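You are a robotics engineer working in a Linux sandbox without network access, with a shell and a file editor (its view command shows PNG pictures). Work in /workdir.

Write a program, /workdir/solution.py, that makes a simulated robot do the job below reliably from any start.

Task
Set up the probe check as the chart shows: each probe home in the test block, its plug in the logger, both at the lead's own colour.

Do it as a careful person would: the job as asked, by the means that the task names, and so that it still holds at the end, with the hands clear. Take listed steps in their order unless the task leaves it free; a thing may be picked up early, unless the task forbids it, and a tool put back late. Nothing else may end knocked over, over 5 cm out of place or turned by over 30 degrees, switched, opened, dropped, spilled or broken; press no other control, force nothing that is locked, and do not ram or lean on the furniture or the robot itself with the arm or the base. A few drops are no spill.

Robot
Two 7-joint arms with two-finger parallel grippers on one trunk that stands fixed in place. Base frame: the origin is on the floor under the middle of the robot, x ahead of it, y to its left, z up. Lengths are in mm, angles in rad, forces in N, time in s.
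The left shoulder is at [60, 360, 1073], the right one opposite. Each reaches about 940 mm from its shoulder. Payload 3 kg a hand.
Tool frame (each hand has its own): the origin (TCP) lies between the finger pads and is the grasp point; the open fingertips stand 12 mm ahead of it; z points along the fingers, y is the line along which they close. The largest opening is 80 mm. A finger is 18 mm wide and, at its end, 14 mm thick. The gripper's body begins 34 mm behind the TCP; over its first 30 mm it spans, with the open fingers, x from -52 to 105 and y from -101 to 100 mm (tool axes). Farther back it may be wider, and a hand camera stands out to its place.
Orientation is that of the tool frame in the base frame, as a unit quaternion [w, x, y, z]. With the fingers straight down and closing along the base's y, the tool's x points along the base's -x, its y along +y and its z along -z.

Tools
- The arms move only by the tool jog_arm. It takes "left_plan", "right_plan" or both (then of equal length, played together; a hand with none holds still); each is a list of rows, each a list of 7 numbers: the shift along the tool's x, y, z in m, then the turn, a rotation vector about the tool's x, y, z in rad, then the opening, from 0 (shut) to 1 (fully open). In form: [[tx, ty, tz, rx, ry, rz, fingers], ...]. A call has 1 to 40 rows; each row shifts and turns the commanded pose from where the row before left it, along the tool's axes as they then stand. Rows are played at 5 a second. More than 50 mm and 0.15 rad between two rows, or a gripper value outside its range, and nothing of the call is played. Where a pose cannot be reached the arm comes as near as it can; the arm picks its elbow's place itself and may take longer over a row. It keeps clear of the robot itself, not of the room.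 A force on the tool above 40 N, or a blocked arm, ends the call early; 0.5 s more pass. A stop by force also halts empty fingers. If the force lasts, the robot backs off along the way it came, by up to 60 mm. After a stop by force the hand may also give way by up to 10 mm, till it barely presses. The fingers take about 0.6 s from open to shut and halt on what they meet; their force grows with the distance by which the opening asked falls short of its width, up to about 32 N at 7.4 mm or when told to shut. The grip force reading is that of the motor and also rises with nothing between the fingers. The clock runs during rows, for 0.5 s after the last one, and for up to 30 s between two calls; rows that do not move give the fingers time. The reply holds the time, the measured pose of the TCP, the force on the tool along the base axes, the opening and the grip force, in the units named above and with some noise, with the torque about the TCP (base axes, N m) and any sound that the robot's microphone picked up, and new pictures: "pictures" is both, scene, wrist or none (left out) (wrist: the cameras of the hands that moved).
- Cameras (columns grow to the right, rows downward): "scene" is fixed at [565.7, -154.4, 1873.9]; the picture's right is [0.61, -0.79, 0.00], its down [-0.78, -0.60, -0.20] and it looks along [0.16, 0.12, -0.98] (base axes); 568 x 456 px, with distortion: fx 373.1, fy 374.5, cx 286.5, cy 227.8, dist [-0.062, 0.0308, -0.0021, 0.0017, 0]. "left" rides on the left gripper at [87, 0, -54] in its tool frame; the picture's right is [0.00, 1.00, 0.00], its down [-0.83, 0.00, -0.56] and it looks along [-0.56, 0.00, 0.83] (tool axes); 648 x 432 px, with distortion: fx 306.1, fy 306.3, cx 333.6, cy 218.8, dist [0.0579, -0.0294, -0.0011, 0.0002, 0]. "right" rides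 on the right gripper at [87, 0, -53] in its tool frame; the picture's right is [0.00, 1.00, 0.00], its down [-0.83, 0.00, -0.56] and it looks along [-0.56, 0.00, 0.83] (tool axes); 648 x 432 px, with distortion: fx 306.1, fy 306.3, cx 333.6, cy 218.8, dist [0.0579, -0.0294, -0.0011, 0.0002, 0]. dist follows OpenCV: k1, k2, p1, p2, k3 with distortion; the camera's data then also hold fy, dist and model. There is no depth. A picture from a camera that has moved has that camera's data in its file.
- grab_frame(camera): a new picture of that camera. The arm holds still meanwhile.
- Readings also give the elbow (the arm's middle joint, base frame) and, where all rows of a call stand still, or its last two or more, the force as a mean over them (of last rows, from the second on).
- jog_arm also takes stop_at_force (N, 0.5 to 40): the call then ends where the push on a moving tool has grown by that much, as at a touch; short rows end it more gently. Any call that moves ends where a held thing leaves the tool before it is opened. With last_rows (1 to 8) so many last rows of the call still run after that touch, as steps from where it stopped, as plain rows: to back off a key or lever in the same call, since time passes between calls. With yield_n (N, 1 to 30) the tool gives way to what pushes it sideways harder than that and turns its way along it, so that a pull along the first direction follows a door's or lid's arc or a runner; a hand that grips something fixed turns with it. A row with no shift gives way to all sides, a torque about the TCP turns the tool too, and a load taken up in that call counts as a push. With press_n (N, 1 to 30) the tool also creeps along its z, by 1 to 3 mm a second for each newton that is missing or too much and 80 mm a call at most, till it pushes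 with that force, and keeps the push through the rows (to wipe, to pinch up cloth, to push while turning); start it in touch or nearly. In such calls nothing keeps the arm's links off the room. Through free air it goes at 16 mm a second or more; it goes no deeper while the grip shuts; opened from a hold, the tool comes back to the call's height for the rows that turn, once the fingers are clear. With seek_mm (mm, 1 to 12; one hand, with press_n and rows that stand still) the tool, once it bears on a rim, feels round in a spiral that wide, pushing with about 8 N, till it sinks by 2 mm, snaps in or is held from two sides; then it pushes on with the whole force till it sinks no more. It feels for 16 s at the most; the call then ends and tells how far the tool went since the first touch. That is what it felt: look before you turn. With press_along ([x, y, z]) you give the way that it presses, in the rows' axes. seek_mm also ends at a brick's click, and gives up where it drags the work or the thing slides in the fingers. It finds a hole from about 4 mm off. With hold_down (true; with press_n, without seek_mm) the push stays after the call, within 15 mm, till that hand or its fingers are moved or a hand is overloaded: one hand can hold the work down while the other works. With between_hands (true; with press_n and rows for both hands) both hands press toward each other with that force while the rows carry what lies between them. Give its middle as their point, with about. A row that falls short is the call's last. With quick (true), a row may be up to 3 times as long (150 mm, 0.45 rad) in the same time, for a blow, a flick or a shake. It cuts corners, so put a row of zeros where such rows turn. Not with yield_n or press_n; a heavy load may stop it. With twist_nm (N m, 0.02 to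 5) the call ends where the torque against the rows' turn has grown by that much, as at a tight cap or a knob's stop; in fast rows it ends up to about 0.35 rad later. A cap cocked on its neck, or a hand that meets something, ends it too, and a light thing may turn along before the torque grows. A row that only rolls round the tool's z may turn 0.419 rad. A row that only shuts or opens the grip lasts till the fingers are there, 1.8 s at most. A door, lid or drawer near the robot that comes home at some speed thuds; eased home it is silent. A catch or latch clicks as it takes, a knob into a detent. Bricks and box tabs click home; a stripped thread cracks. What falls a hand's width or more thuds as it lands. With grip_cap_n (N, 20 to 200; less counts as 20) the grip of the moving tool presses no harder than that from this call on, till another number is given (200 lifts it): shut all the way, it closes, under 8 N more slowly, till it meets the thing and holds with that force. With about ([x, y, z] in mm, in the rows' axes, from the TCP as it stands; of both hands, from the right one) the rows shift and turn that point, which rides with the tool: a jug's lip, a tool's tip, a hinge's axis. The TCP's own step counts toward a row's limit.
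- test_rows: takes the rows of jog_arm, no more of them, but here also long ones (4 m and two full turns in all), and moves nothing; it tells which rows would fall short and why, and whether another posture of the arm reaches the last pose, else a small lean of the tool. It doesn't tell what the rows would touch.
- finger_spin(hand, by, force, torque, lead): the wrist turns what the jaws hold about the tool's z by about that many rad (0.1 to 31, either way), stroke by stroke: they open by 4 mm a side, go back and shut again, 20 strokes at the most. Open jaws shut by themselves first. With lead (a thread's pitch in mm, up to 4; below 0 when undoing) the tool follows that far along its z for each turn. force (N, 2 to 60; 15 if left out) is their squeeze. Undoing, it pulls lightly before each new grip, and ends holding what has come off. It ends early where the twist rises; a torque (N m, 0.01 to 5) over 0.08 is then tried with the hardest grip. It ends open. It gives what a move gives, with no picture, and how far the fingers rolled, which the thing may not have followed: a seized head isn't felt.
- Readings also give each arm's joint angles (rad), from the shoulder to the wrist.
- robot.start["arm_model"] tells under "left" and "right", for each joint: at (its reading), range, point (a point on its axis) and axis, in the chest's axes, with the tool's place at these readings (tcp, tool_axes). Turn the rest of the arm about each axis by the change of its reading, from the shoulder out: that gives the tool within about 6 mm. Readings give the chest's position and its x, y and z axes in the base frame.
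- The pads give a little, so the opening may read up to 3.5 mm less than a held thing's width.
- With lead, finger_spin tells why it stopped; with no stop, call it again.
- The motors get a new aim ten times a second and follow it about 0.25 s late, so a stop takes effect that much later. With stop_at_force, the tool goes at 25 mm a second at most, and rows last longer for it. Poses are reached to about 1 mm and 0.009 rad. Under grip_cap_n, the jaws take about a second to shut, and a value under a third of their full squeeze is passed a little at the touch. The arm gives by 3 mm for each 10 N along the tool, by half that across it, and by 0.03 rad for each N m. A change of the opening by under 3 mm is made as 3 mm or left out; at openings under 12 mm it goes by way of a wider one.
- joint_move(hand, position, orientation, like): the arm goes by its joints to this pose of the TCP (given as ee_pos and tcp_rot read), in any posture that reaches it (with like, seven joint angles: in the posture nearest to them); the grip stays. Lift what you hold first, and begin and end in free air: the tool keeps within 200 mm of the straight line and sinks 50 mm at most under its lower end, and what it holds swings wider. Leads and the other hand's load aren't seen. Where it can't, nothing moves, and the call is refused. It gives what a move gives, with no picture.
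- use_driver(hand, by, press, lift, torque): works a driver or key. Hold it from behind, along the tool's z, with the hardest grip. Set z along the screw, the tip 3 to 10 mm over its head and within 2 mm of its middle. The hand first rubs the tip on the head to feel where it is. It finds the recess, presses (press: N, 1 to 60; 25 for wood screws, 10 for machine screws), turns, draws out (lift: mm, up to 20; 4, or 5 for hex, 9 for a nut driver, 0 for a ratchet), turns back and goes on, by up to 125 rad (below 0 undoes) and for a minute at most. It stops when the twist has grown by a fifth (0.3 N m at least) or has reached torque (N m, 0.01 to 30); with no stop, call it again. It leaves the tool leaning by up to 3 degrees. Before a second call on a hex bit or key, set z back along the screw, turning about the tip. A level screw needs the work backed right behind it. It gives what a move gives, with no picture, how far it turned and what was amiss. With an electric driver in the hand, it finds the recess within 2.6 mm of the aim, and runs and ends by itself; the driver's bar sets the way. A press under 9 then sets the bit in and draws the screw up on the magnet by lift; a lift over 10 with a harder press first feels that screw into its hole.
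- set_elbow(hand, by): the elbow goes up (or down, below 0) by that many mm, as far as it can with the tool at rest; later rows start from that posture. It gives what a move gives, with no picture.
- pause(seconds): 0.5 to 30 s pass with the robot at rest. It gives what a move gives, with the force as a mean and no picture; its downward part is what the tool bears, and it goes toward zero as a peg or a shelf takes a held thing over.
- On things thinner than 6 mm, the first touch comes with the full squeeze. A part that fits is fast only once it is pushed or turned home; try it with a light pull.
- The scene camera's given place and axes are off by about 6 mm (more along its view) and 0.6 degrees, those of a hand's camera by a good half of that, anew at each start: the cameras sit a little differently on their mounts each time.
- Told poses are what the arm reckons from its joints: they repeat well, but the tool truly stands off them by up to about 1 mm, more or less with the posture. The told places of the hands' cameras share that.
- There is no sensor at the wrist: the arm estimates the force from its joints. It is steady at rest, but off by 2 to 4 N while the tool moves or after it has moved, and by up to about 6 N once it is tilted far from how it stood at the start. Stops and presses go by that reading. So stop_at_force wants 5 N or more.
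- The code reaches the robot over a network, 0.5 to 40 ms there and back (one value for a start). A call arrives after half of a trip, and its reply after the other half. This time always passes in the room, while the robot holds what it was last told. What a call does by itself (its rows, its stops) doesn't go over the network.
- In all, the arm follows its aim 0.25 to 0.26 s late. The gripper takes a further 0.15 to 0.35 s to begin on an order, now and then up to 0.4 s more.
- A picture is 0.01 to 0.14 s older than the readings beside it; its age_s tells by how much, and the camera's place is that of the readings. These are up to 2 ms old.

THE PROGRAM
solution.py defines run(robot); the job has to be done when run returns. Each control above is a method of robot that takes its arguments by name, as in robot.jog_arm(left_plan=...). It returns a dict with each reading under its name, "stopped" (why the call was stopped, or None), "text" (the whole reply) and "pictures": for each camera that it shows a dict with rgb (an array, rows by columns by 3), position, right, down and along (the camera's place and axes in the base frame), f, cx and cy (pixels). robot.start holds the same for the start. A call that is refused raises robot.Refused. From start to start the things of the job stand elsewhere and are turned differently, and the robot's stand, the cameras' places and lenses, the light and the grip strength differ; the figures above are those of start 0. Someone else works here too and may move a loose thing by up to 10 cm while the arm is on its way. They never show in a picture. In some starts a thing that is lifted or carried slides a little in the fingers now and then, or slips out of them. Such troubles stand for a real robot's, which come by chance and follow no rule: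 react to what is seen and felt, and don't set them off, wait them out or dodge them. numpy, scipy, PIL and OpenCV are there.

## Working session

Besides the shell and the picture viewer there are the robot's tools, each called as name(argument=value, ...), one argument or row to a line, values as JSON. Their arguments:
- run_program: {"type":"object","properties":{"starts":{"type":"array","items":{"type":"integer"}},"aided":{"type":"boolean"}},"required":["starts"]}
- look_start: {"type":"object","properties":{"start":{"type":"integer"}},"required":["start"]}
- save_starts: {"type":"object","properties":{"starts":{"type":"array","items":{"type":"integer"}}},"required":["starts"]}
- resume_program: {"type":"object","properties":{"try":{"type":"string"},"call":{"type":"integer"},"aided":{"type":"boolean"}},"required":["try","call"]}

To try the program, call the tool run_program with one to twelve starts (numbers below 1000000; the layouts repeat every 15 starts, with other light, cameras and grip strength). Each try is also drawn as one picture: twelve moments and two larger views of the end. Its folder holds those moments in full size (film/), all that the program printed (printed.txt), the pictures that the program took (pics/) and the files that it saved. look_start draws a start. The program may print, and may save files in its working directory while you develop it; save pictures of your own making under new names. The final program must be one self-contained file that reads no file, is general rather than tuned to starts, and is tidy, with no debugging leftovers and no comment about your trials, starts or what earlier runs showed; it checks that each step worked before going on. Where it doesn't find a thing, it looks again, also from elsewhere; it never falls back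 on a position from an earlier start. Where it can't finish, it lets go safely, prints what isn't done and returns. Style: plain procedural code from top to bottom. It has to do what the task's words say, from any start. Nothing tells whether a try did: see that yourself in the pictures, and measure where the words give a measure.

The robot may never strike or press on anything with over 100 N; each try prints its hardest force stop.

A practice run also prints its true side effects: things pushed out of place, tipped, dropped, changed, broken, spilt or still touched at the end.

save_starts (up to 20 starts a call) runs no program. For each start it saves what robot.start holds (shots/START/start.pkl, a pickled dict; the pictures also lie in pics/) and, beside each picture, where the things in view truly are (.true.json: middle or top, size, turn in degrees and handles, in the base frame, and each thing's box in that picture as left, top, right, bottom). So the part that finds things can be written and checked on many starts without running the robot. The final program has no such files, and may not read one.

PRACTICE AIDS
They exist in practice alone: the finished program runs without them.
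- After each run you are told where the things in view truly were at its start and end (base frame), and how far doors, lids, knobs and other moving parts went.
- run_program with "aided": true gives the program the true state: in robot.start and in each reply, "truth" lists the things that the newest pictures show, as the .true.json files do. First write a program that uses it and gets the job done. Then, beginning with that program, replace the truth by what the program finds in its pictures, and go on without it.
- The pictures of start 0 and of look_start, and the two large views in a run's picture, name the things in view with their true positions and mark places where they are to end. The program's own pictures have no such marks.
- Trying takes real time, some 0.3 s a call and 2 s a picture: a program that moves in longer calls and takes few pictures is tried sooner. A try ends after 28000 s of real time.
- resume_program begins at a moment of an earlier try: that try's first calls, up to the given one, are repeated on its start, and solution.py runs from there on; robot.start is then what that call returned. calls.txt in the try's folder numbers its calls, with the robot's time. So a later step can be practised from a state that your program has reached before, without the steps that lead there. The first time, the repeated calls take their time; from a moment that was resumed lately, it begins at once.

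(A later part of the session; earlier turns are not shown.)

```bash
cd /workdir && cat dev/p3_pick.py
```

```text
# ---------------------------------------------------------------- finding an end and planning its grasp

PLAN = grid(440, 900, -520, 520, TABLE + 3, 2.0)


def note_wall(view):
    """Records how far back the table is free, before something large and white: the chart."""
    points = grid(840, 1100, -750, 750, TABLE, 2.0)
    pixels = project(view, points)
    white = (sample(view["shades"]["white"], pixels) > 0.5) & (pixels[..., 1] < 305) & ~hidden(view, points)
    white = cv2.morphologyEx(white.astype(np.uint8), cv2.MORPH_OPEN, np.ones((4, 24), np.uint8))
    white = cv2.morphologyEx(cv2.morphologyEx(white, cv2.MORPH_CLOSE, np.ones((13, 13), np.uint8)), cv2.MORPH_OPEN, np.ones((15, 15), np.uint8))
    front = np.where(white.any(0), points[white.argmax(0), 0, 0], 1100.0)
    world["wall"] = np.minimum(world["wall"], cv2.erode(front[None], np.ones((1, 21), np.uint8))[0])


def note_clutter(view, own):
    """Records where anything but the own lead lies on the table."""
    pixels = project(view, PLAN)
    free = cv2.dilate(view["shades"][own], np.ones((5, 5), np.uint8)) if own else 0.0
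    taken = 1.0 - sample(np.maximum(view["bare"], free), pixels, np.nan)
    world["clutter"] = np.where(np.isfinite(taken) & (pixels[..., 1] < 300) & ~hidden(view, PLAN), taken, world["clutter"])


def seated_pose(kind, colour):
    row = world["rows"][kind]
    return np.r_[socket_place(kind, colour) - ENDS[kind]["half"] * direction(row[3]), row[3], 0.0]


def loose_ends(view, colour):
    """The well seen ends of this lead, leaving out those that are home."""
    ends = [end for end in spot_ends(view, colour) if end["score"] > 1.0 and (end["kind"], colour) not in world["home"]]
    for kind in ENDS:
        if (kind, colour) in world["home"]:
            seat = project(view, seated_pose(kind, colour)[:3])
            size = 25 * view["f"] / np.linalg.norm(seated_pose(kind, colour)[:3] - view["position"])
            ends = [end for end in ends if np.linalg.norm(project(view, end["pose"][:3]) - seat) > size]
    return ends


def find(view, kind, colour, near):
    """The pose of a loose end of this kind, or of the piece of cord nearest to a place; or None."""
    if kind == "cord":
        return next(iter(cord_pieces(view, colour, near)), None)
    poses = {end["kind"]: end["pose"] for end in loose_ends(view, colour)[::-1]}
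    if kind in poses:
        poses[kind], _ = climb(lambda trials: end_score(view, colour, kind, trials), poses[kind], [1, 1, 0, 0.04, 0])
    world["ends"].update({(seen, colour): pose for seen, pose in poses.items()})
    return poses.get(kind)


def look_down(x, y, height, yaw=0.0, hand=None):
    """A view of the table around a place, from the hand on that side."""
    if hand is None:
        hand = "left" if y > 0 else "right"
        hand = OTHER[hand] if world["parked"][hand] and abs(y) < 120 else hand
    use(hand)
    move(hand, *route(hand, (np.clip(x, 560, 760), y, TABLE + height), (yaw, -10 * DEG, 0)))
    view = look(hand, opening=80)
    tag("search")  #DEBUG
    return view


def survey(hand, own=None):
    """Looks over this hand's side of the table, and notes the ends and the clutter there. Returns the last view."""
    best, y = {}, world["rows"]["probe"][1] + 240 * SIDE[hand]
    use(hand)
    for x, z, pitch in ((640, 230, -12), (720, 250, 2))[:1 if own else 2]:
        view = look(hand, *route(hand, (x, y, TABLE + z), (0, pitch * DEG, 0)), opening=80)
        tag("survey")  #DEBUG
        note_wall(view)
        for kind in UNITS:
            fit = fit_row(view, kind)
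            if fit and np.linalg.norm(fit[0] - world["rows"][kind]) > 5:
                note("! moved", kind, (fit[0] - world["rows"][kind]).round())  #DEBUG
                world["rows"][kind] = fit[0]
        note_clutter(view, own)
        for colour in COLOURS:
            for end in loose_ends(view, colour):
                if end["score"] > best.get((end["kind"], colour), 0):
                    best[end["kind"], colour], world["ends"][end["kind"], colour] = end["score"], end["pose"]
    return view


def likely_place(kind, colour):
    ends = world["ends"]
    return ends.get((kind, colour), ends.get(("plug", colour), ends.get(("probe", colour), seated_pose(kind, colour))))


def search_end(kind, colour):
    """Looks for an end from one place after another, beginning where it is likely to be. Returns its pose or None."""
    middle, guess = world["rows"]["probe"][1], likely_place(kind, colour)
    side = 1 if guess[1] > middle else -1
    places = [(guess[0] + 10, guess[1], 200, 0)]
    for s in (side, -side):
        places += [(620, middle + 220 * s, 230, 0), (750, middle + 260 * s, 230, 0), (580, middle + 40 * s, 200, 0),
                   (760, middle + 60 * s, 260, 0), (660, middle + 300 * s, 200, -70 * s), (660, middle + 450 * s, 260, 0)]
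    for x, y, height, yaw in places:
        pose = find(look_down(x, y, height, yaw * DEG), kind, colour, guess)
        if pose is not None:
            return pose
    return None


def hand_points(openings):
    """Points on the outside of the hand in the tool frame, for each opening; the first eight are the fingertips."""
    body = [(x, y, -35) for x in (-19, -6, 6, 19) for y in np.arange(-88, 89, 16)]
    body += [(x, y, z) for x in (-31, 31) for y in np.arange(-90, 91, 22.5) for z in (-46, -75, -110)]
    body += [(x, y, z) for x in (-18, 18) for y in (-101, 101) for z in (-45, -75, -110)]
    body += [(x, y, z) for y in (-24, 0, 24) for x, z in ((-52, -45), (-52, -81), (60, -45), (87, -43), (107, -68), (85, -95))]
    fingers = np.array([(x, s * y, z) for z, thick in ((12, 14), (-5, 19), (-22, 25)) for x in (-9, 9) for s in (-1, 1)
                        for y in (0.01, thick)])
    fingers = fingers + np.reshape(openings, (-1, 1, 1)) / 2 * np.sign(fingers) * [0, 1, 0]
    return np.concatenate([fingers, np.broadcast_to(body, (len(fingers), len(body), 3))], 1)


def obstacle_distance(points, beside=None):
    """How far each point is from the block, the logger, the chart and the ends that are home, but for one kind of them."""
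    boxes = [unit_box(kind) for kind in UNITS]
    for kind, colour in world["home"]:
        if kind != beside:
            size = np.array([ENDS[kind]["half"] + 5, ENDS[kind]["radius"], ENDS[kind]["radius"]])
            axes = row_axes(world["rows"][kind])
            boxes.append((seated_pose(kind, colour)[:3] - 5 * axes[0], axes, size))
    least = world["wall"][np.clip((points[..., 1] + 750) / 2, 0, 749).astype(int)] + 0.15 * (points[..., 2] - TABLE) - points[..., 0]
    for middle, axes, half in boxes:
        out = np.abs((points - middle) @ axes.T) - half
        least = np.minimum(least, np.linalg.norm(np.maximum(out, 0), axis=-1) + np.minimum(out.max(-1), 0))
    return least


def clearance(positions, angles, openings, beside=None):
    """The least distance from the hand to the obstacles, and from its body to the table."""
    points = positions[:, None] + hand_points(openings) @ np.swapaxes(orientation(angles), 1, 2)
    return np.minimum(obstacle_distance(points, beside).min(1), points[:, 24:, 2].min(1) - TABLE - 12)


def holding_pose(held, centre, heading, roll=0.0):
    """The hand's pose that puts the held end (middle and axis in the tool frame) level at this place and heading."""
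    axes = orientation((heading, np.arctan2(held[1][2], -held[1][0]), roll))
    axes = Rotation.from_rotvec(np.cross(axes @ held[1], direction(heading))).as_matrix() @ axes
    angles = Rotation.from_matrix(axes * [-1.0, 1.0, -1.0]).as_euler("ZYX") * [1, -1, 1]
    angles[0] = nearest_turn(angles[0], heading)
    return centre - axes @ held[0], angles


def seating_hand(kind, colour):
    """The hand on the socket's side pushes the end home; the other one steadies the block or the logger."""
    return "left" if world["order"][kind].index(colour) < 4 else "right"


def seating_roll(kind, colour, held, margin=0.0):
    """The least sideways lean with which the seating hand can put an end that is held so into its socket, or None."""
    hand, seat = seating_hand(kind, colour), seated_pose(kind, colour)
    if held[1][0] > -np.cos(29 * DEG) or not -2 < held[0][2] < 15:
        return None
    for roll in np.array([0, 3, -3, 6, -6]) * DEG:
        position, angles = holding_pose(held, seat[:3], seat[3], roll)
        room = clearance(position[None], angles[None], [18.0], kind)[0]
        if spare_reach(hand, position, angles) > 3 + 3 * margin and room > 0.5 + margin and angles[1] > margin * DEG:
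            return roll
    return None


def planned_hold(shift, pitch, depth=7.5):
    axis = np.array([-np.cos(pitch), 0.0, np.sin(pitch)])
    return np.array([0.0, 0.0, depth]) - shift * axis, axis


def clutter_cost(view, kind, pose, positions, angles, openings):
    """How much of other things lies where the fingers would come down, or between them and the end."""
    points = grid(pose[0] - 70, pose[0] + 70, pose[1] - 70, pose[1] + 70, pose[2] - 2, 1.0)
    local = np.abs((points - pose[:3]) @ np.array([direction(pose[3]), direction(pose[3] + np.pi / 2)]).T)
    shape = ENDS.get(kind, CORD)
    own = (local[..., 0] < shape["half"] + 12) & (local[..., 1] < shape["radius"] + 1.5)
    taken = ((sample(view["bare"], project(view, points), 1.0) < 0.5) & ~own).astype(np.uint8)
    thick = cv2.morphologyEx(taken, cv2.MORPH_OPEN, cv2.getStructuringElement(cv2.MORPH_ELLIPSE, (9, 9)))
    tips = np.array([(x, s * y, 10.0) for x in np.arange(-10, 11, 4) for s in (-1, 1) for y in np.arange(-5, 16, 2.5) + 0.01])
    sides = np.array([s for _ in range(6) for s in (-1, 1) for _ in range(9)])
    tips = tips + openings[:, None, None] / 2 * sides[:, None] * [0, 1, 0]
    spots = (positions[:, None] + tips @ np.swapaxes(orientation(angles), 1, 2) - points[0, 0])[..., [1, 0]]
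    return 25 * sample(taken.astype(np.float32), spots).mean(1) + 100 * sample(thick.astype(np.float32), spots).mean(1)


def plan_grasp(kind, colour, pose, view=None):
    """The best way to take an end or a cord that lies at this pose, or None. One that does not allow seating costs more."""
    radius, along = ENDS.get(kind, CORD)["radius"], direction(pose[3], pose[4])
    shifts = {"probe": (1.0, -3.0, 5.0, -7.0), "plug": (-2.5, -5.0, 2.0), "cord": (0.0,)}[kind]
    shift, slant, pitch, roll, turn, gap = combinations(
        shifts, np.arange(-45, 46, 15) * DEG, np.arange(-12, 25, 6) * DEG, np.arange(-8, 9, 4) * DEG, (0, np.pi), (5.0, 2.5)).T
    openings = 2 * radius / np.cos(slant) + 18 * np.tan(np.abs(slant)) + 2 * gap + 6 * (kind == "cord")
    angles = np.stack([pose[3] + slant + turn, pitch, roll], 1)
    axes, grips = orientation(angles), pose[:3] + shift[:, None] * along
    lowest = (hand_points(openings)[:, :8] @ axes[:, 2, :, None])[..., 0].min(1)
    depth = np.maximum(7.0, (1.0 - radius - lowest) / -axes[:, 2, 2])
    positions = grips - depth[:, None] * axes[:, :, 2]
    room = np.minimum(*(clearance(positions + 2 * UP - back * axes[:, :, 2], angles, openings) for back in (0, 35)))
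    cost = np.abs(pitch / DEG - 12) / 10 + (slant / DEG / 18) ** 2 + np.abs(roll / DEG) / 4 + np.abs(shift - shifts[0]) / 8
    cost += (5 - gap) / 4 + 3 * ramp(depth + radius, 16, 19) + 3 * ramp(room, 12, 2) + 1e3 * ((room < 2) | (depth + radius > 19))
    if view is not None:
        cost += clutter_cost(view, kind, pose, positions, angles, openings)
    plans, direct = [], np.zeros(len(cost), bool)
    if kind == "cord":
        cost += np.abs(roll / DEG) + np.abs(pitch / DEG) / 3
    else:
        for s, p in combinations(shifts, np.unique(pitch[pitch > 0])):
            if seating_roll(kind, colour, planned_hold(s, p), 2.5) is not None:
                direct |= (shift == s) & (pitch == p) & (turn == 0)
        cost += 14 * ~direct
    for hand in SIDE:
        angles[:, 0] = wrist_yaw(hand, positions, angles[:, 0])
        spare = spare_reach(hand, positions, angles)
        total = cost + 3 * ramp(spare, 25, 5) + 1e3 * (spare < 5) + ramp(spare, 150, 25)
        if kind != "cord" and hand != seating_hand(kind, colour):
            total += 3 if kind == "probe" else 16
        i = total.argmin()
        note("plan", hand, round(total[i], 1), "shift", shift[i], "slant", round(slant[i] / DEG), (angles[i] / DEG).round(), "open", round(openings[i]), "depth", round(depth[i], 1), "room", round(room[i]), "spare", round(spare[i]), direct[i])  #DEBUG
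        plans.append(dict(cost=total[i], hand=hand, position=positions[i], angles=angles[i].copy(), opening=openings[i],
                          grip=grips[i], pose=pose, view=view))
    plan = min(plans, key=lambda p: p["cost"])
    return plan if plan["cost"] < 1e3 else None


def held_pose(hand, held):
    position, angles = tool_pose(hand)
    centre, along = position + orientation(angles) @ held[0], orientation(angles) @ held[1]
    return np.r_[centre, np.arctan2(along[1], along[0]), np.arcsin(along[2])]


def check_hold(hand, kind, held, view):
    """The hold as the hand's own camera shows it, or None if the end is not seen there."""
    pose, share = fit_held(view, kind, held_pose(hand, held))
    position, angles = tool_pose(hand)
    seen = (pose[:3] - position) @ orientation(angles), direction(pose[3], pose[4]) @ orientation(angles)
    note("hold", seen[0], "yaw", round(seen[1][1] / DEG, 2), "pitch", round(np.arcsin(seen[1][2]) / DEG, 2), "share", round(share, 2))  #DEBUG
    world["held"] = seen  #DEBUG
    return seen if share > 0.52 and holds(hand) else None


def cords_across(view, kind, colour, pose):
    """The colours of the other leads whose cords lie across the grip of the end at this pose, or loop over a plug."""
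    half, heights = ENDS[kind]["half"] - 2, (6.0,) if kind == "probe" else (6.0, 20.0, 34.0)
    pixels = project(view, pose[:3] + np.array([grid(-half, half, -4.5, 5, z, 1.5) for z in heights]) @ row_axes(pose))
    distinct = [other for other in COLOURS if other not in (colour, "white", "brown") and (colour, other) != ("brown", "orange")]
    return [other for other in distinct if sample(view["shades"][other], pixels).mean((1, 2)).max() > 0.05]


def crowding(view, kind, colour, pose):
    """Shifts of the end in its own axes, and for each how many square mm of other things would lie close beside it."""
    shifts, shape = grid(-70, 71, -70, 71, 0.0, 1.0), ENDS[kind]
    pixels, along, across = project(view, pose[:3] - 2 * UP + shifts @ row_axes(pose)), shifts[..., 0], np.abs(shifts[..., 1])
    own = cv2.dilate(sample(view["shades"][colour], pixels), np.ones((5, 5), np.uint8)) > 0.4
    own |= (np.abs(along) < shape["half"] + 2) & (across < shape["radius"] + 1)
    own |= (-16 < along + shape["half"]) & (along < shape["half"] + shape["pin"] + 8) & (across < np.where(along > 0, 3.5, 5.5))
    other = ((sample(view["bare"], pixels) < 0.5) & ~own).astype(np.float32)
    other = cv2.morphologyEx(other, cv2.MORPH_OPEN, np.ones((2, 2), np.uint8))
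    return shifts, cv2.boxFilter(other, -1, (27, 2 * int(shape["half"]) + 19), normalize=False)


def lift_off(hand):
    position, angles = tool_pose(hand)
    move(hand, (position - 50 * orientation(angles)[:, 2], angles), step=15)


def line_up(kind, colour, plan):
    """Looks again from close by and plans anew, till the plan stands. Returns it, or None; a bump puts the units in doubt."""
    for _ in range(3):
        if plan is None:
            break
        hand, back = plan["hand"], -orientation(plan["angles"])[:, 2]
        use(hand)
        view = look(hand, *route(hand, plan["position"] + 85 * back, plan["angles"]), opening=max(plan["opening"], 30))
        tag("hover")  #DEBUG
        if view["stopped"]:
            note("! bump")  #DEBUG
            world["located"] = False
            lift_off(hand)
            break
        pose = find(view, kind, colour, plan["grip"])
        if pose is None:
            view = look_down(plan["grip"][0] + 10, plan["grip"][1], 180, hand=hand)
            pose = find(view, kind, colour, plan["grip"])
        if pose is None:
            break
        note("hover", pose)  #DEBUG
        before, plan = plan, plan_grasp(kind, colour, pose, view)
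        if plan and plan["hand"] == hand and np.linalg.norm(plan["grip"] - before["grip"]) < 25:
            return plan
    return None


def reach_down(hand, position, angles, opening):
    """Lowers the open hand along its fingers to this pose, or till it touches."""
    back = -orientation(angles)[:, 2]
    turning = abs(tool_pose(hand)[1][0] - angles[0]) > 50 * DEG or np.linalg.norm(tool_pose(hand)[0] - position) > 120
    way = route(hand, position + 85 * back, angles) if turning else []
    move(hand, *way, (position + 60 * back, angles), opening=opening, step=30)
    move(hand, (position + 22 * back, angles), step=20, rest=2)
    move(hand, (position, angles), step=5, rest=1, stop_at_force=9)


def run_up(kind, colour, plan):
    """How far ahead of a plug under a loop the fingers come down, to slide back from there and brush the loop away."""
    if kind != "plug" or not cords_across(plan["view"], kind, colour, plan["pose"]):
        return np.zeros(3)
    hand, view, angles, opening = plan["hand"], plan["view"], plan["angles"], plan["opening"]
    ways = np.arange(0, 61, 10)[:, None] * direction(plan["pose"][3])
    tips = grid(-12, 13, -opening / 2 - 14, opening / 2 + 15, 12.0, 2.0).reshape(-1, 3) @ orientation(angles).T
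    descent = tips - np.array([2, 14, 26])[:, None, None] * orientation(angles)[:, 2]
    others = np.max([view["shades"][other] for other in COLOURS if other not in (colour, "white", "brown")], 0)
    cost = 100 * sample(others, project(view, plan["position"] + ways[:, None] + descent.reshape(-1, 3))).mean(1)
    room = np.minimum(spare_reach(hand, plan["position"] + ways, angles), clearance(plan["position"] + ways + 2 * UP, angles[None], [opening]))
    note("! run up", cost.round(1), room.round())  #DEBUG
    return ways[np.argmin(cost + np.linalg.norm(ways, axis=1) / 40 + 100 * (room < 3))]


def set_aside(kind, colour, plan):
    """Moves an end away from a cord beside it, with the fingertips too high to catch that. Returns whether it did."""
    hand, pose = plan["hand"], plan["pose"]
    shifts, crowd = crowding(plan["view"], kind, colour, pose)
    note("crowd", crowd[70, 70], cords_across(plan["view"], kind, colour, pose))  #DEBUG
    if crowd[70, 70] < 25 or pose[2] > TABLE + 15 or cords_across(plan["view"], kind, colour, pose):
        return False
    cost = cv2.GaussianBlur(crowd, (0, 0), 5) + 0.2 * np.linalg.norm(shifts, axis=2)
    cost += 1e4 * ((np.abs(shifts[..., 0] + 5) > 20) | (np.abs(shifts[..., 1]) > 45))
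    shift = shifts[np.unravel_index(cost.argmin(), cost.shape)] @ row_axes(pose)
    start, angles = np.r_[plan["grip"][:2], TABLE + 16.6], plan["angles"] * [1, 0, 0]
    places, attitudes = np.array([start, start + shift]), np.array([angles, angles])
    note("! aside", crowd[70, 70], shift.round(), cost.min().round(), clearance(places, attitudes, [plan["opening"]] * 2))  #DEBUG
    if cost.min() > 30 or min(*spare_reach(hand, places, attitudes), *clearance(places, attitudes, [plan["opening"]] * 2)) < 2:
        return False
    reach_down(hand, start, angles, plan["opening"])
    move(hand, opening=0, rest=4)
    move(hand, (start + 6 * UP, angles), (start + shift + 6 * UP, angles), (start + shift + UP, angles), step=4, stop_at_force=8)
    move(hand, opening=22, rest=3)
    lift_off(hand)
    world["ends"][kind, colour] = pose + [*shift, 0, 0]
    return True


def take(kind, colour, pose):
    """Grasps the end at this pose and lifts it, unless a cord is caught with it. Returns the hand and the hold, or None."""
    plan = line_up(kind, colour, plan_grasp(kind, colour, pose))
    if plan and set_aside(kind, colour, plan):
        plan = line_up(kind, colour, plan_grasp(kind, colour, world["ends"][kind, colour]))
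    if plan is None:
        return None
    hand, pose, ahead = plan["hand"], plan["pose"], run_up(kind, colour, plan)
    reach_down(hand, plan["position"] + ahead + 2 * UP * ahead.any(), plan["angles"], plan["opening"])
    if ahead.any():
        move(hand, (plan["position"] + 2 * UP, plan["angles"]), (plan["position"], plan["angles"]), step=5, rest=1, stop_at_force=9)
    began = world["reading"]["t"]
    on_cord = move(hand, opening=0, rest=4)["t"] - began > 4.0
    position, angles = tool_pose(hand)
    axes = orientation(angles)
    along = direction(pose[3], pose[4]) @ axes
    axis = unit(along * [1, 0, 1])
    held = ((plan["grip"] - position) @ axes * [1, 0, 1] + ((pose[:3] - plan["grip"]) @ axes @ along) * axis, axis)
    world["held"] = held  #DEBUG
    if holds(hand) and not on_cord:
        view = look(hand, (position - 20 * axes[:, 2], angles), (position - 20 * axes[:, 2] + 40 * UP, angles), step=15)
        tag("lifted")  #DEBUG
        held = (check_hold(hand, kind, held, view) if axis[0] < 0 else None) or held
        if holds(hand) and not (kind == "probe" and cords_across(view, kind, colour, held_pose(hand, held))):
            return hand, held
        if holds(hand):
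            move(hand, (position - 20 * axes[:, 2], angles), (position + UP, angles), step=5, stop_at_force=8)
    note("! refused", on_cord, world["reading"][hand + "_opening"])  #DEBUG
    move(hand, opening=plan["opening"], rest=3)
    lift_off(hand)
    return None
```

```bash
cd /workdir && cat dev/p1_look.py
```

```text
"""Set up the probe check: each probe into the test block and its plug into the logger, colour by colour.

Lengths are in mm and angles in rad, in the base frame. A hand's attitude is (yaw, pitch, roll), all zero with the
fingers down and the camera on the robot's side. An end's pose is (x, y, z, heading, tilt) of the middle of its grip.
"""
import cv2
import numpy as np
from scipy.optimize import linear_sum_assignment
from scipy.spatial.transform import Rotation

DEG = np.pi / 180
UP = np.array([0.0, 0.0, 1.0])
SIDE = {"left": 1, "right": -1}
OTHER = {"left": "right", "right": "left"}
TABLE = 740.0
SPACING = 32.0
DISC = 12.3
HOME = 2.5
PATIENCE = 5000.0

# The block takes the probes, the logger the plugs: height of the sockets, of the top above them, and so on.
UNITS = {
    "probe": dict(height=22.0, top=24.25, label=9.65, depth=60.0, width=136.0),
    "plug": dict(height=80.0, top=45.4, label=13.1, depth=95.0, width=136.0),
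}
# Half length and radius of an end's grip, length of its pin, how deep that goes in freely, and how high to aim it.
ENDS = {
    "probe": dict(half=21.3, radius=7.3, pin=39.1, free=25.0, aim=0.5),
    "plug": dict(half=13.5, radius=6.4, pin=13.3, free=5.0, aim=-0.6),
}
CORD = dict(half=12.0, radius=2.0)
# Hue in degrees and its tolerance, range of saturation, range of log brightness: all against the bare table.
COLOURS = {
    "red": (-3, 15, 0.5, 9.0, -9.0, 9.0),
    "blue": (232, 22, 0.4, 9.0, -9.0, 9.0),
    "green": (148, 25, 0.35, 9.0, -9.0, 9.0),
    "yellow": (86, 11, 0.45, 9.0, -9.0, 9.0),
    "white": (243, 30, 0.07, 0.33, -0.25, 9.0),
    "brown": (24, 30, 0.11, 0.56, -1.6, -0.08),
    "purple": (292, 24, 0.35, 9.0, -9.0, 9.0),
    "orange": (48, 20, 0.45, 9.0, -0.9, 9.0),
}

world = {}


# ---------------------------------------------------------------- geometry and fitting

def unit(vectors):
    return vectors / (np.linalg.norm(vectors, axis=-1, keepdims=True) + 1e-9)


def ramp(x, low, high):
    return np.clip((x - low) / (high - low), 0.0, 1.0)


def direction(heading, tilt=0.0):
    heading, tilt = np.broadcast_arrays(heading, tilt)
    return np.stack([np.cos(heading) * np.cos(tilt), np.sin(heading) * np.cos(tilt), np.sin(tilt)], -1)


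def nearest_turn(angle, near):
    return angle + 2 * np.pi * np.round((near - angle) / (2 * np.pi))


def combinations(*choices):
    return np.stack(np.meshgrid(*choices, indexing="ij"), -1).reshape(-1, len(choices)).astype(float)


def grid(x0, x1, y0, y1, z, step):
    x, y = np.meshgrid(np.arange(x0, x1, step), np.arange(y0, y1, step), indexing="ij")
    return np.stack([x, y, np.full(x.shape, z)], -1).astype(float)


def solve(residuals, prior, spread, start, tolerance, rounds=6):
    """Robust Gauss-Newton fit of pixel residuals, held to a prior."""
    x, spread = np.array(start, float), np.asarray(spread, float)
    for _ in range(rounds):
        r = residuals(x)
        jacobian = np.array([(residuals(x + 1e-3 * s) - r) / 1e-3 for s in np.diag(spread)]).T
        weights = 0.25 / (1 + (r / tolerance) ** 2)
        normal = (jacobian.T * weights) @ jacobian + np.eye(len(x))
        x -= spread * np.linalg.solve(normal, jacobian.T @ (weights * r) + (x - prior) / spread)
    return x


def climb(score, start, spread, rounds=8, count=200):
    """Random search that narrows down on the best scores."""
    random, best, spread = np.random.default_rng(0), np.array(start, float), np.array(spread, float)
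    for _ in range(rounds):
        trials = best + spread * random.standard_normal((count, len(best)))
        trials[0] = best
        elite = trials[np.argsort(-score(trials))[:count // 8]]
        best, spread = elite.mean(0), 0.3 * spread + 0.7 * elite.std(0)
    return best, float(score(best[None])[0])


# ---------------------------------------------------------------- pictures

def with_fix(view, fix):
    """The view with its camera shifted (mm) and turned (centirad) from where it is told to be."""
    return dict(view, position=view["told"] + fix[:3] @ view["told_axes"],
                axes=Rotation.from_rotvec(fix[3:6] / 100).as_matrix() @ view["told_axes"])


def plain_view(picture, fix):
    u, _, v = np.linalg.svd(np.array([picture[k] for k in ("right", "down", "along")], float))
    rgb = cv2.GaussianBlur(np.asarray(picture["rgb"], np.float32), (0, 0), 0.6)
    return with_fix(dict(picture, rgb=rgb, told=np.array(picture["position"], float), told_axes=u @ v), fix)


def project(view, points):
    q = (points - view["position"]) @ view["axes"].T
    depth = np.maximum(q[..., 2], 1e-3)
    x, y = np.clip(q[..., 0] / depth, -1.5, 1.5), np.clip(q[..., 1] / depth, -1.5, 1.5)
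    k1, k2, p1, p2, k3 = view["dist"]
    r = x * x + y * y
    s = 1 + r * (k1 + r * (k2 + r * k3))
    u = x * s + 2 * p1 * x * y + p2 * (r + 2 * x * x)
    v = y * s + p1 * (r + 2 * y * y) + 2 * p2 * x * y
    return np.stack([view["f"] * u + view["cx"], view["fy"] * v + view["cy"]], -1)


def sample(image, pixels, outside=0.0):
    flat = pixels.reshape(-1, 2).astype(np.float32)
    count = len(flat)
    flat = np.pad(flat, ((0, 512 - count % 512), (0, 0))).reshape(-1, 512, 2)
    values = cv2.remap(image, flat, None, cv2.INTER_LINEAR, borderValue=(outside,) * 4)
    return values.reshape((-1,) + image.shape[2:])[:count].reshape(pixels.shape[:-1] + image.shape[2:])


def chroma(rgb):
    logs = np.log(rgb + 4.0)
    return np.stack([logs[..., 0] - logs[..., 1], logs[..., 1] - logs[..., 2]], -1)


def table_colour(view):
    """The commonest colour on the table's top: the white balance for this camera."""
    colours = sample(view["rgb"], project(view, grid(520, 900, -450, 450, TABLE, 5)), -1e3).reshape(-1, 3)
    colours = colours[colours.min(1) > 50]
    tints = chroma(colours)
    centre = np.median(tints, 0)
    for share in (60, 45, 30, 30):
        distance = np.linalg.norm(tints - centre, axis=1)
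        near = distance <= np.percentile(distance, share)
        centre = tints[near].mean(0)
    return np.median(colours[near], 0)


def add_shades(view, table):
    """Adds to the view how much each pixel looks like each lead's colour, like black and like bare table."""
    tint = chroma(view["rgb"]) - chroma(table)
    hue, saturation = np.arctan2(tint[..., 1], tint[..., 0]) / DEG, np.hypot(tint[..., 0], tint[..., 1])
    value, bare = np.log(view["rgb"].max(2) + 4.0), saturation < 0.05
    value -= np.median(value[bare]) if bare.mean() > 0.15 else np.log(0.9 * table.max())
    view.update(soft=np.sqrt(view["rgb"]), value=value.astype(np.float32), shades={})
    view["vivid"] = ramp(np.linalg.norm(tint + [0.05, 0.12], axis=2), 0.15, 0.45).astype(np.float32)
    view["black"] = (ramp(value, -0.5, -1.2) * ramp(saturation, 0.7, 0.4)).astype(np.float32)
    view["bare"] = (ramp(saturation, 0.14, 0.07) * ramp(value, -1.2, -0.8)).astype(np.float32)
    for name, (centre, width, least, most, darkest, brightest) in COLOURS.items():
        shade = ramp(np.abs((hue - centre + 180) % 360 - 180), 1.25 * width, 0.75 * width)
        shade *= ramp(saturation, 0.7 * least, 1.3 * least) * ramp(saturation, 1.15 * most, 0.85 * most)
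        shade *= ramp(value, darkest - 0.2, darkest + 0.2) * ramp(value, brightest + 0.1, brightest - 0.1)
        view["shades"][name] = shade.astype(np.float32)
    return view


def find_edges(view, pixels, across, span, width=1.5):
    """The strongest edge within span of each pixel, along the given directions, and whether it is a clear one."""
    steps = np.reshape(span, (-1, 1)) * np.linspace(-1, 1, 41) + np.zeros((len(pixels), 1))
    lines, half = pixels[:, None] + steps[..., None] * across[:, None], 0.5 * across[:, None]
    slope = np.linalg.norm(sample(view["soft"], lines + half, np.nan) - sample(view["soft"], lines - half, np.nan), axis=2)
    inside, slope = np.isfinite(slope).all(1), np.nan_to_num(slope) + 1e-4
    peak = steps[np.arange(len(steps)), slope.argmax(1)]
    weights = slope ** 3 * (np.abs(steps - peak[:, None]) < np.reshape(width, (-1, 1)))
    found = pixels + ((weights * steps).sum(1) / weights.sum(1))[:, None] * across
    return found, inside & (slope.max(1) > 0.25) & (np.abs(peak) < 0.95 * span)


# ---------------------------------------------------------------- the rows of sockets: (x, y, z, yaw) of their middles

def row_axes(row):
    return np.array([direction(row[3]), direction(row[3] + np.pi / 2), UP])


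def socket_place(kind, colour):
    row = world["rows"][kind]
    return row[:3] + SPACING * (3.5 - world["order"][kind].index(colour)) * row_axes(row)[1]


def row_marks(kind):
    """Points on each socket's coloured disc and on its label on the top, in the row's axes."""
    shape = UNITS[kind]
    marks = [(0, 9.5 * np.cos(a), 9.5 * np.sin(a)) for a in np.arange(4) * np.pi / 2]
    marks += [(shape["label"] + a, b, shape["top"]) for a in (-4.5, 4.5) for b in (-6.5, 6.5)]
    return np.array(marks) + SPACING * (3.5 - np.arange(8))[:, None, None] * [0, 1, 0]


def search_row(view, kind):
    """The best place for a row of eight evenly spaced patches of colour, and its score."""
    shape, step, layers = UNITS[kind], 2.0, []
    for height in (shape["height"], shape["height"] + shape["top"]):
        points = grid(450, 1050, -450, 450, TABLE + height, step)
        layers.append(cv2.GaussianBlur(sample(view["vivid"], project(view, points)), (0, 0), 0.8))
    best = (None, -np.inf)
    for yaw in np.arange(-30, 30.1, 1.5) * DEG:
        score = 0.0
        for layer, back, spread in zip(layers, (0.0, shape["label"]), (7.0, 5.0)):
            kernel = np.zeros((101, 161), np.float32)
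            marks = [(SPACING * (k - 3.5) + side, 1 / 16) for k in range(8) for side in (-spread, spread)]
            for along, weight in marks + [(SPACING * (k - 3), -1 / 7) for k in range(7)]:
                spot = (along * direction(yaw + np.pi / 2) + back * direction(yaw)) / step
                kernel[50 + round(spot[0]), 80 + round(spot[1])] += weight
            score = score + cv2.filter2D(layer, -1, kernel, borderType=cv2.BORDER_CONSTANT) / 2
        at = np.unravel_index(score.argmax(), score.shape)
        if score[at] > best[1]:
            best = (np.array([*points[at][:2], TABLE + shape["height"], yaw]), float(score[at]))
    return best


def read_colours(view, kind, row):
    """Gives each socket its colour; the row may be a socket or two off. Returns row, colours and how well they match."""
    best = (row, None, -1.0)
    for shift in (0, -1, 1, -2, 2):
        moved = row + [*(shift * SPACING * row_axes(row)[1]), 0]
        pixels = project(view, moved[:3] + row_marks(kind) @ row_axes(moved))
        match = np.array([sample(shade, pixels).mean(1) for shade in view["shades"].values()]).T
        sockets, colours = linear_sum_assignment(-match)
        if match[sockets, colours].mean() > best[2]:
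            best = (moved, [list(COLOURS)[c] for c in colours], match[sockets, colours].mean())
    return best


def row_outline(kind):
    shape, points, normals = UNITS[kind], [], []
    for k in range(8):
        middle = np.array([0.0, SPACING * (3.5 - k), 0.0])
        for angle in np.arange(32) * np.pi / 16:
            normals.append([0.0, np.cos(angle), np.sin(angle)])
            points.append(middle + DISC * np.array(normals[-1]))
        for along in (-0.6, -0.2, 0.2, 0.6):
            for a, b in ((1, along), (-1, along), (along, 1), (along, -1)):
                normals.append([int(a), int(b), 0.0])
                points.append(middle + [shape["label"] + 7.0 * a, 9.0 * b, shape["top"]])
    return np.array(points), np.array(normals)


def trace_row(view, kind, row, reach):
    """Where the outlines of the discs and labels show in the picture, within reach (mm) of their expected places."""
    local, normals = row_outline(kind)
    points, normals = row[:3] + local @ row_axes(row), normals @ row_axes(row)
    tangents = np.cross(normals, np.where(local[:, 2:] > DISC + 1, UP, row_axes(row)[0]))
    pixels = project(view, points)
    across = unit(project(view, points + 0.5 * tangents) - pixels)[:, ::-1] * [1, -1]
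    scale = np.sum((project(view, points + normals) - pixels) * across, 1)
    across, scale = across * np.sign(scale)[:, None], np.abs(scale)
    found, clear = find_edges(view, pixels, across, np.maximum(reach * scale, 2.0), np.maximum(0.6 * scale, 1.5))
    gap = np.maximum(1.2 * scale, 2.0)[:, None] * across
    for k, colour in enumerate(world["order"][kind]):
        part, shade = slice(48 * k, 48 * k + 48), view["shades"][colour]
        clear[part] &= sample(shade, found[part] - gap[part]) - sample(shade, found[part] + gap[part]) > 0.4
    clear &= scale > 0.3
    return local[clear], found[clear], across[clear]


def row_misfit(view, row, edges):
    local, found, across = edges
    return np.sum((project(view, row[:3] + local @ row_axes(row)) - found) * across, 1)


def refine_row(view, kind, start, spread):
    """The row's pose near a first guess, the edges that show it, and how many of them fit (0 if too few do)."""
    row = start
    for reach in (3.5, 2.0, 1.0):
        edges = trace_row(view, kind, row, reach)
        row = solve(lambda r: row_misfit(view, r, edges), start, spread, row, reach / 3, 4)
    fitting = np.sum(np.abs(row_misfit(view, row, edges)) < 1.1)
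    return row, edges, fitting * (fitting >= max(35, 0.65 * len(edges[0])))


def fit_row(view, kind):
    """The row's pose in this picture and the edges that show it, or None. It counts as moved only if that fits clearly better."""
    last, marks = world["rows"][kind], row_marks(kind)
    near, far = np.arange(-14, 14.1, 1.0), np.arange(-130, 130.1, 3.25)
    best = refine_row(view, kind, last, [0.8, 0.8, 0.4, 0.005])
    for trials in (combinations(near, near, [0], [0]), combinations(far, far, [0], np.arange(-24, 25, 3) * DEG)):
        score = []
        for turn in np.unique(trials[:, 3]):
            rows = last + trials[trials[:, 3] == turn]
            points = rows[:, None, None, :3] + marks @ row_axes(rows[0])
            seen = [sample(view["shades"][c], project(view, points[:, k])) for k, c in enumerate(world["order"][kind])]
            score.append(np.c_[np.sum(seen, (0, 2)), rows])
        score = np.concatenate(score)
        moved = refine_row(view, kind, score[score[:, 0] >= score[:, 0].max() - 0.3, 1:].mean(0), [4.0, 4.0, 1.0, 0.02])
        best = moved if moved[2] > max(best[2] + 15, 50) else best
        if best[2]:
            return best[:2]
    return None


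def unit_box(kind):
    """Middle, axes and half sizes of the block or the logger."""
    shape, row = UNITS[kind], world["rows"][kind]
    tall = shape["height"] + shape["top"]
    middle = np.array([*(row[:3] + shape["depth"] / 2 * row_axes(row)[0])[:2], TABLE + tall / 2])
    return middle, row_axes(row), np.array([shape["depth"] / 2, shape["width"], tall / 2])


def surfaces(height):
    """Grids of points at this height over the table, over the block's top and over the logger's."""
    tops = [middle + grid(-half[0], half[0], -half[1], half[1], half[2] + height, 1.5) @ axes
            for middle, axes, half in map(unit_box, UNITS)]
    return [grid(460, 1030, -750, 750, TABLE + height, 1.5)] + tops


def hidden(view, points):
    """Whether the block or the logger stands between the camera and each point."""
    result = np.zeros(points.shape[:-1], bool)
    for kind in UNITS:
        middle, axes, half = unit_box(kind)
        start, way = (view["position"] - middle) @ axes.T, (points - view["position"]) @ axes.T + 1e-9
        low, high = (-half - start) / way, (half - start) / way
        result |= np.minimum(low, high).max(-1) < np.minimum(np.maximum(low, high).min(-1), 1.0)
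    return result


# ---------------------------------------------------------------- the ends of the leads

def end_score(view, colour, kind, poses):
    """How well the picture shows this end at each of the poses: about 1.6 at best."""
    half, radius, pin = (ENDS[kind][k] for k in ("half", "radius", "pin"))
    centres, along = poses[:, :3], direction(poses[:, 3], poses[:, 4])
    sight = unit(centres - view["position"])
    across = unit(np.cross(along, sight))
    ahead = np.sign(np.sum(along * sight, 1))[:, None] * np.cross(along, across)
    axes = np.stack([along, across, ahead], 1)

    def read(image, points):
        return sample(image, project(view, centres[:, None] + np.array(points) @ axes))

    shade, stations = view["shades"][colour], np.linspace(1.2 - half, half - 1.2, 7)
    grip = read(shade, [(s, k * (radius - 1.5), 0) for s in stations for k in (-1, 0, 1)]).mean(1)
    beside = read(shade, [(s, k * (radius + 1.3), 0) for s in stations for k in (-1, 1)]).mean(1)
    beyond = read(shade, [(s * (half + d), k * 4, s * 0.7 * radius) for k in (-1, 1) for s, d in ((1, 1.5), (1, 5), (-1, 1.5))])
    boot = read(view["black"], [(-half - s, k * 1.2, -2) for s in (2, 5, 8) for k in (-1, 1)]).mean(1)
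    lines = read(view["value"], [(s, k, 0) for s in np.linspace(half + 6, half + pin - 2, 5) for k in (-5, -1, 0, 1, 5)])
    lines = lines.reshape(-1, 5, 5)
    metal = ramp(np.abs(lines[..., 1:4] - lines[..., [0, 4]].mean(2, keepdims=True)).mean(2), 0.0, 0.25).mean(1)
    return grip * (1 + 0.5 * boot + 0.2 * metal) - 0.6 * beside - 0.5 * beyond.mean(1)


def spot_ends(view, colour):
    """Everything in the picture that may be an end of this lead, lying on the table or on a unit; the best first."""
    found = []
    for points, doubt in zip(surfaces(7.0), (0.0, 0.25, 0.25)):
        plan = cv2.blur(sample(view["shades"][colour], project(view, points)), (7, 7))
        count, labels = cv2.connectedComponents((plan > 0.62).astype(np.uint8))
        for blob in (points[labels == label] for label in range(1, count)):
            if not 8 < len(blob) < 900 or hidden(view, blob).mean() > 0.5:
                continue
            middle, tries = blob.mean(0), []
            main = np.linalg.svd(blob - middle, full_matrices=False)[2][0]
            for kind, shape in ENDS.items():
                for turn in (0, np.pi):
                    start = [*middle[:2], middle[2] - 7.0 + shape["radius"], np.arctan2(main[1], main[0]) + turn, 0.0]
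                    pose, score = climb(lambda poses: end_score(view, colour, kind, poses), start, [5, 5, 0, 0.25, 0], 7, 120)
                    tries.append(dict(kind=kind, pose=pose, score=score - doubt))
            found.append(max(tries, key=lambda end: end["score"]))
    return sorted(found, key=lambda end: -end["score"])


def cord_pieces(view, colour, near):
    """Poses of short straight pieces of this lead's cord, on the table or on a unit; the nearest to a place first."""
    pieces = []
    for points in surfaces(CORD["radius"]):
        seen = ((sample(view["shades"][colour], project(view, points)) > 0.5) & ~hidden(view, points)).astype(np.uint8)
        thick = cv2.dilate(cv2.erode(seen, np.ones((6, 6), np.uint8)), np.ones((21, 21), np.uint8))
        cord = points[seen > thick]
        for point in cord[::5]:
            piece = cord[np.linalg.norm(cord - point, axis=1) < CORD["half"]]
            _, spread, axes = np.linalg.svd(piece - piece.mean(0))
            if len(piece) > 25 and spread[0] > 3.5 * spread[1] and all(np.linalg.norm(p[:3] - point) > 15 for p in pieces):
                pieces.append(np.r_[piece.mean(0), np.arctan2(axes[0, 1], axes[0, 0]), 0.0])
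    return sorted(pieces, key=lambda piece: np.linalg.norm(piece[:2] - near[:2]))


def end_outline(kind):
    """Marks on an end's outline as the holding hand sees it: station, radius, angle, whether lengthwise, and part."""
    half, rim, pin = ENDS[kind]["half"], ENDS[kind]["radius"] + 0.28, ENDS[kind]["pin"]
    marks = [(-half, 4.0, a, 0, 0) for a in np.linspace(-95, 95, 13)]
    marks += [(-half - 10.3 * t, 4.0 - 1.33 * t, a, 1, 0) for t in (0.25, 0.45, 0.65, 0.85) for a in (-108, 108)]
    marks += [(1.05 - half, rim, s * a, 0, 1) for a in np.linspace(85, 140, 8) for s in (-1, 1)]
    marks += [(-half - 10.3, 1.75, a, 0, 1) for a in (-30, -10, 10, 30)]
    marks += [(half - (2.6 if kind == "probe" else 0.4), rim, a, 0, 2) for a in np.linspace(-50, 50, 13)]
    if kind == "probe":
        marks += [(half + pin - d, 1.9, a, 1, 2) for d in (3, 6, 9, 12) for a in (-88, 88)]
        marks += [(half + pin, 1.5, a, 0, 2) for a in (-25, 0, 25)]
    return np.array(marks) * [1, 1, DEG, 1, 1]


def outline_pixels(view, marks, poses):
    """Where the marks show for each pose, and the outward direction across the outline there."""
    centres, along = poses[:, None, :3], direction(poses[:, 3], poses[:, 4])[:, None]
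    side = unit(np.cross(along, view["position"] - centres))
    station, radius, angle, lengthwise = (marks[:, i, None] for i in range(4))
    out = np.cos(angle) * np.cross(side, along) + np.sin(angle) * side
    points = centres + station * along + radius * out
    tangents = np.where(lengthwise, along + 0.13 * out * (station < 0), np.cross(along, out))
    pixels = project(view, points)
    across = unit(project(view, points + 0.2 * tangents) - pixels)[..., ::-1] * [1, -1]
    return pixels, across * np.sign(np.sum((project(view, points + 0.2 * out) - pixels) * across, -1))[..., None]


def outline_score(view, marks, poses, gap=1.5):
    pixels, across = outline_pixels(view, marks, poses)
    step = sample(view["soft"], pixels + gap * across) - sample(view["soft"], pixels - gap * across)
    step = np.where(marks[:, 4] == 0, np.maximum(step.max(-1), 0), np.linalg.norm(step, axis=-1))
    return (step / (step + 1.0)).mean(1)


def fit_held(view, kind, guess):
    """The pose of an end between the fingers, found near the guess or farther off, and the share of its outline seen."""
    marks, half = end_outline(kind), ENDS[kind]["half"]
    rear = guess[:3] - half * direction(guess[3], guess[4])
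    sight = unit(rear - view["position"])
    side = unit(np.cross(direction(guess[3], guess[4]), sight))

    def poses(x):
        angles = guess[3:] + x[:, 3:]
        return np.c_[rear + x[:, :3] @ [side, np.cross(side, sight), sight] + half * direction(*angles.T), angles]

    def misfit(x):
        return np.sum((outline_pixels(view, marks, poses(x[None]))[0][0] - found) * across, 1) * clear

    back, fits = marks[marks[:, 4] < 2], []
    trials = combinations([-0.7, 0, 0.7], np.arange(-12, 12.1, 0.4), np.arange(-9, 9.1, 3), [0], np.array([-22, -10, 0, 10]) * DEG)
    far = trials[np.argmax(outline_score(view, back, poses(trials), 2.0))]
    far, _ = climb(lambda x: outline_score(view, back, poses(x)), far, [0.3, 0.3, 2.0, 0, 0.1], 6)
    for start, tilts in ((np.zeros(5), np.arange(-2.4, 2.5, 0.3)), (far, np.arange(-8.1, 8.2, 0.3))):
        trials = start + combinations([-0.3, 0, 0.3], [-0.3, 0, 0.3], [0], np.arange(-2, 2.1, 0.5) * DEG, tilts * DEG)
        x = trials[np.argmax(outline_score(view, marks, poses(trials)))]
        for span in (2.2, 1.8):
            pixels, across = (v[0] for v in outline_pixels(view, marks, poses(x[None])))
            found, clear = find_edges(dict(soft=view["rgb"] / 10), pixels, across, span)
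            x = solve(lambda x: 4 * misfit(x), np.zeros(5), [1, 5, 4, 0.03, 0.15], x, 2.0, 4)
        fits.append((poses(x[None])[0], np.mean(clear & (np.abs(misfit(x)) < 0.6))))
    return fits[int(fits[1][1] > fits[0][1] + 0.05)]


def in_socket(view, kind, colour):
    """How far the end stands out from its home in the socket and its pose, or None if it is not seen there."""
    shape, marks = ENDS[kind], end_outline(kind)
    out, yaw, droop = combinations(np.arange(-2, shape["pin"] - 4, 0.5), np.linspace(-1, 1, 7), (0.7, 1.0)).T
    play = np.where(shape["pin"] - out < shape["free"], 0.75 / (shape["pin"] - out), 0.0)
    angles = np.stack([world["rows"][kind][3] + yaw * play, droop * play], 1)
    poses = np.c_[socket_place(kind, colour) - (shape["half"] + out)[:, None] * direction(*angles.T), angles]
    score = outline_score(view, marks[marks[:, 4] < 2], poses) + 0.3 * end_score(view, colour, kind, poses)
    best = score.argmax()
    note("in socket", colour, kind, out[best], (poses[best, 3:] - [world["rows"][kind][3], 0]) / DEG, poses[best, :3], score[best].round(2))  #DEBUG
    return (out[best], poses[best]) if score[best] > 0.55 else None
```

```bash
cd /workdir && mkdir -p dev/old10 && cp dev/p[1-4]_*.py dev/old10/ && cat dev/debug.py | head -80; cat dev/notes.sh dev/s.sh; ls runs | tail -30; grep -n "=====" runs/031_start90/notes.txt
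```

```text
import pickle, os
np.set_printoptions(precision=2, suppress=True, linewidth=250)
LOG = []
OUT = []
STATE = {}
LIMIT = 8
CAP = 2600
FILM = False
PROBES_ONLY = False
RESUME = None
def resumed():
    if RESUME:
        state = pickle.loads(pickle.load(open(RESUME[0] + "/state.pkl", "rb"))[RESUME[1]])
        world.update(state)
    return bool(RESUME)
def note(*words):
    OUT.append(f"[{world.get('calls', 0)}] " + " ".join(str(w) for w in words))
    if words[0] == "=====":
        STATE[world["calls"]] = pickle.dumps({k: v for k, v in world.items() if k not in ("robot", "reading", "views")})
def begin(kind, colour):
    world["job"] = (kind, colour)
    note("=====", kind, colour, world["reading"]["t"])
JOINTS = []
def trace(hand, reading, path):
    world["calls"] = world.get("calls", 0) + 1
    extra = " | ".join(l for l in reading["text"].split("\n") if not l.startswith(("left_", "right_", "chest", "t:", "left joints", "right joints")))
    p, a = tool_pose(hand)
    if reading["t"] > CAP:
        raise SystemExit("cap")
    JOINTS.append((world["calls"], reading["left_joint angles"], reading["right_joint angles"], reading["left_opening"], reading["right_opening"]))
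    err = np.round(p - path[-1][0], 1) if len(path) else ""
    other = "left" if hand == "right" else "right"
    hold = f"H{reading[other + '_wrist_force']}" if np.linalg.norm(reading[other + "_wrist_force"]) > 8 else ""
    note("   ", hand[0], reading["t"], p.round(1), (a / DEG).round(1), "err", err, "F", reading[hand + "_wrist_force"], hold, "o", reading[hand + "_opening"], extra[:260])
def keep(hand, reading):
    LOG.append(dict(call=world["calls"], hand=hand, pic=reading["pictures"][hand], truth=reading.get("truth"), pose=tool_pose(hand), opening=reading[hand + "_opening"],
                    fix=world["fix"][hand], table=world["table"].get(hand), rows=dict(world.get("rows", {})), order=world.get("order"), job=world.get("job"), held=world.get("held"), home=set(world.get("home", ()))))
def film(hand):
    reading = world["robot"].grab_frame(camera="scene")
    world["calls"] += 1
    LOG.append(dict(call=world["calls"], hand=hand, pic=reading["pictures"]["scene"], truth=reading.get("truth"), job=world.get("job"), tag="film"))
    note("film", [(t["name"], t["centre"]) for t in reading.get("truth", []) if t["name"].startswith(world["job"][1] + " p")])
def tag(name):
    LOG[-1]["tag"] = name
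def finish():
    pickle.dump(LOG, open("log.pkl", "wb"))
    pickle.dump(JOINTS, open("joints.pkl", "wb"))
    pickle.dump(STATE, open("state.pkl", "wb"))
    open("notes.txt", "w").write("\n".join(OUT))
_run = run
def run(robot):
    try:
        _run(robot)
    finally:
        finish()
#!/bin/bash
# notes.sh run from to [width]
awk -F'[][]' -v a=$2 -v b=$3 '$2>=a && $2<=b' $1/notes.txt | grep -v "plan .* 10[0-9][0-9]\.[0-9] shift" | sed -E 's/stops so far: [0-9]+, the hardest at [0-9]+ N( \| )?//; s/the force on the tool changed by as much as was asked.*/TOUCH/; s/ +/ /g; s/\[ /[/g; s/ \]/]/g; s/array//' | cut -c1-${4:-210}
#!/bin/bash
python dev/sum.py "$@" | grep -Ev "^[0-9]+@[0-9]+ (probe [a-z]+: h spot\S+( R\?)*( rest[0-9],\S+ h)? st( R\?)* e[4-7] SNAP(39|4[0-2]) o-?[01].[05]|plug [a-z]+: h( ! swing)? st( R\?)* e[4-7] SNAP1[3-6] o-?[01].[05]|survey :|check :( o-?[012].[05]){16})$" | cut -c1-${W:-400}
026_start86
026_start87
026_start89
026_start90
027_start90
028_start90
029_start78
029_start80
029_start81
029_start84
029_start87
029_start90
030_start100
030_start102
030_start103
030_start104
030_start105
030_start92
030_start93
030_start95
030_start96
030_start97
030_start98
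030_start99
031_start102
031_start76
031_start79
031_start81
031_start87
031_start90
23:[19] ===== probe orange 61.6
85:[55] ===== probe green 145.0
152:[96] ===== probe yellow 230.9
235:[145] ===== probe purple 346.3
323:[197] ===== probe red 470.3
394:[236] ===== probe brown 559.4
457:[273] ===== probe white 642.0
542:[323] ===== probe blue 768.4
717:[414] ===== survey  1012.4
718:[414] ===== plug blue 1012.4
770:[440] ===== plug red 1070.7
822:[466] ===== plug red 1129.9
874:[492] ===== plug green 1191.5
926:[518] ===== plug white 1252.9
1025:[570] ===== plug brown 1395.8
1470:[870] ===== plug purple 2091.3
1524:[896] ===== plug orange 2152.7
1576:[922] ===== check  2213.2
1604:[929] ===== survey  2237.9
1605:[929] ===== plug brown 2237.9
1657:[955] ===== check  2302.8
```

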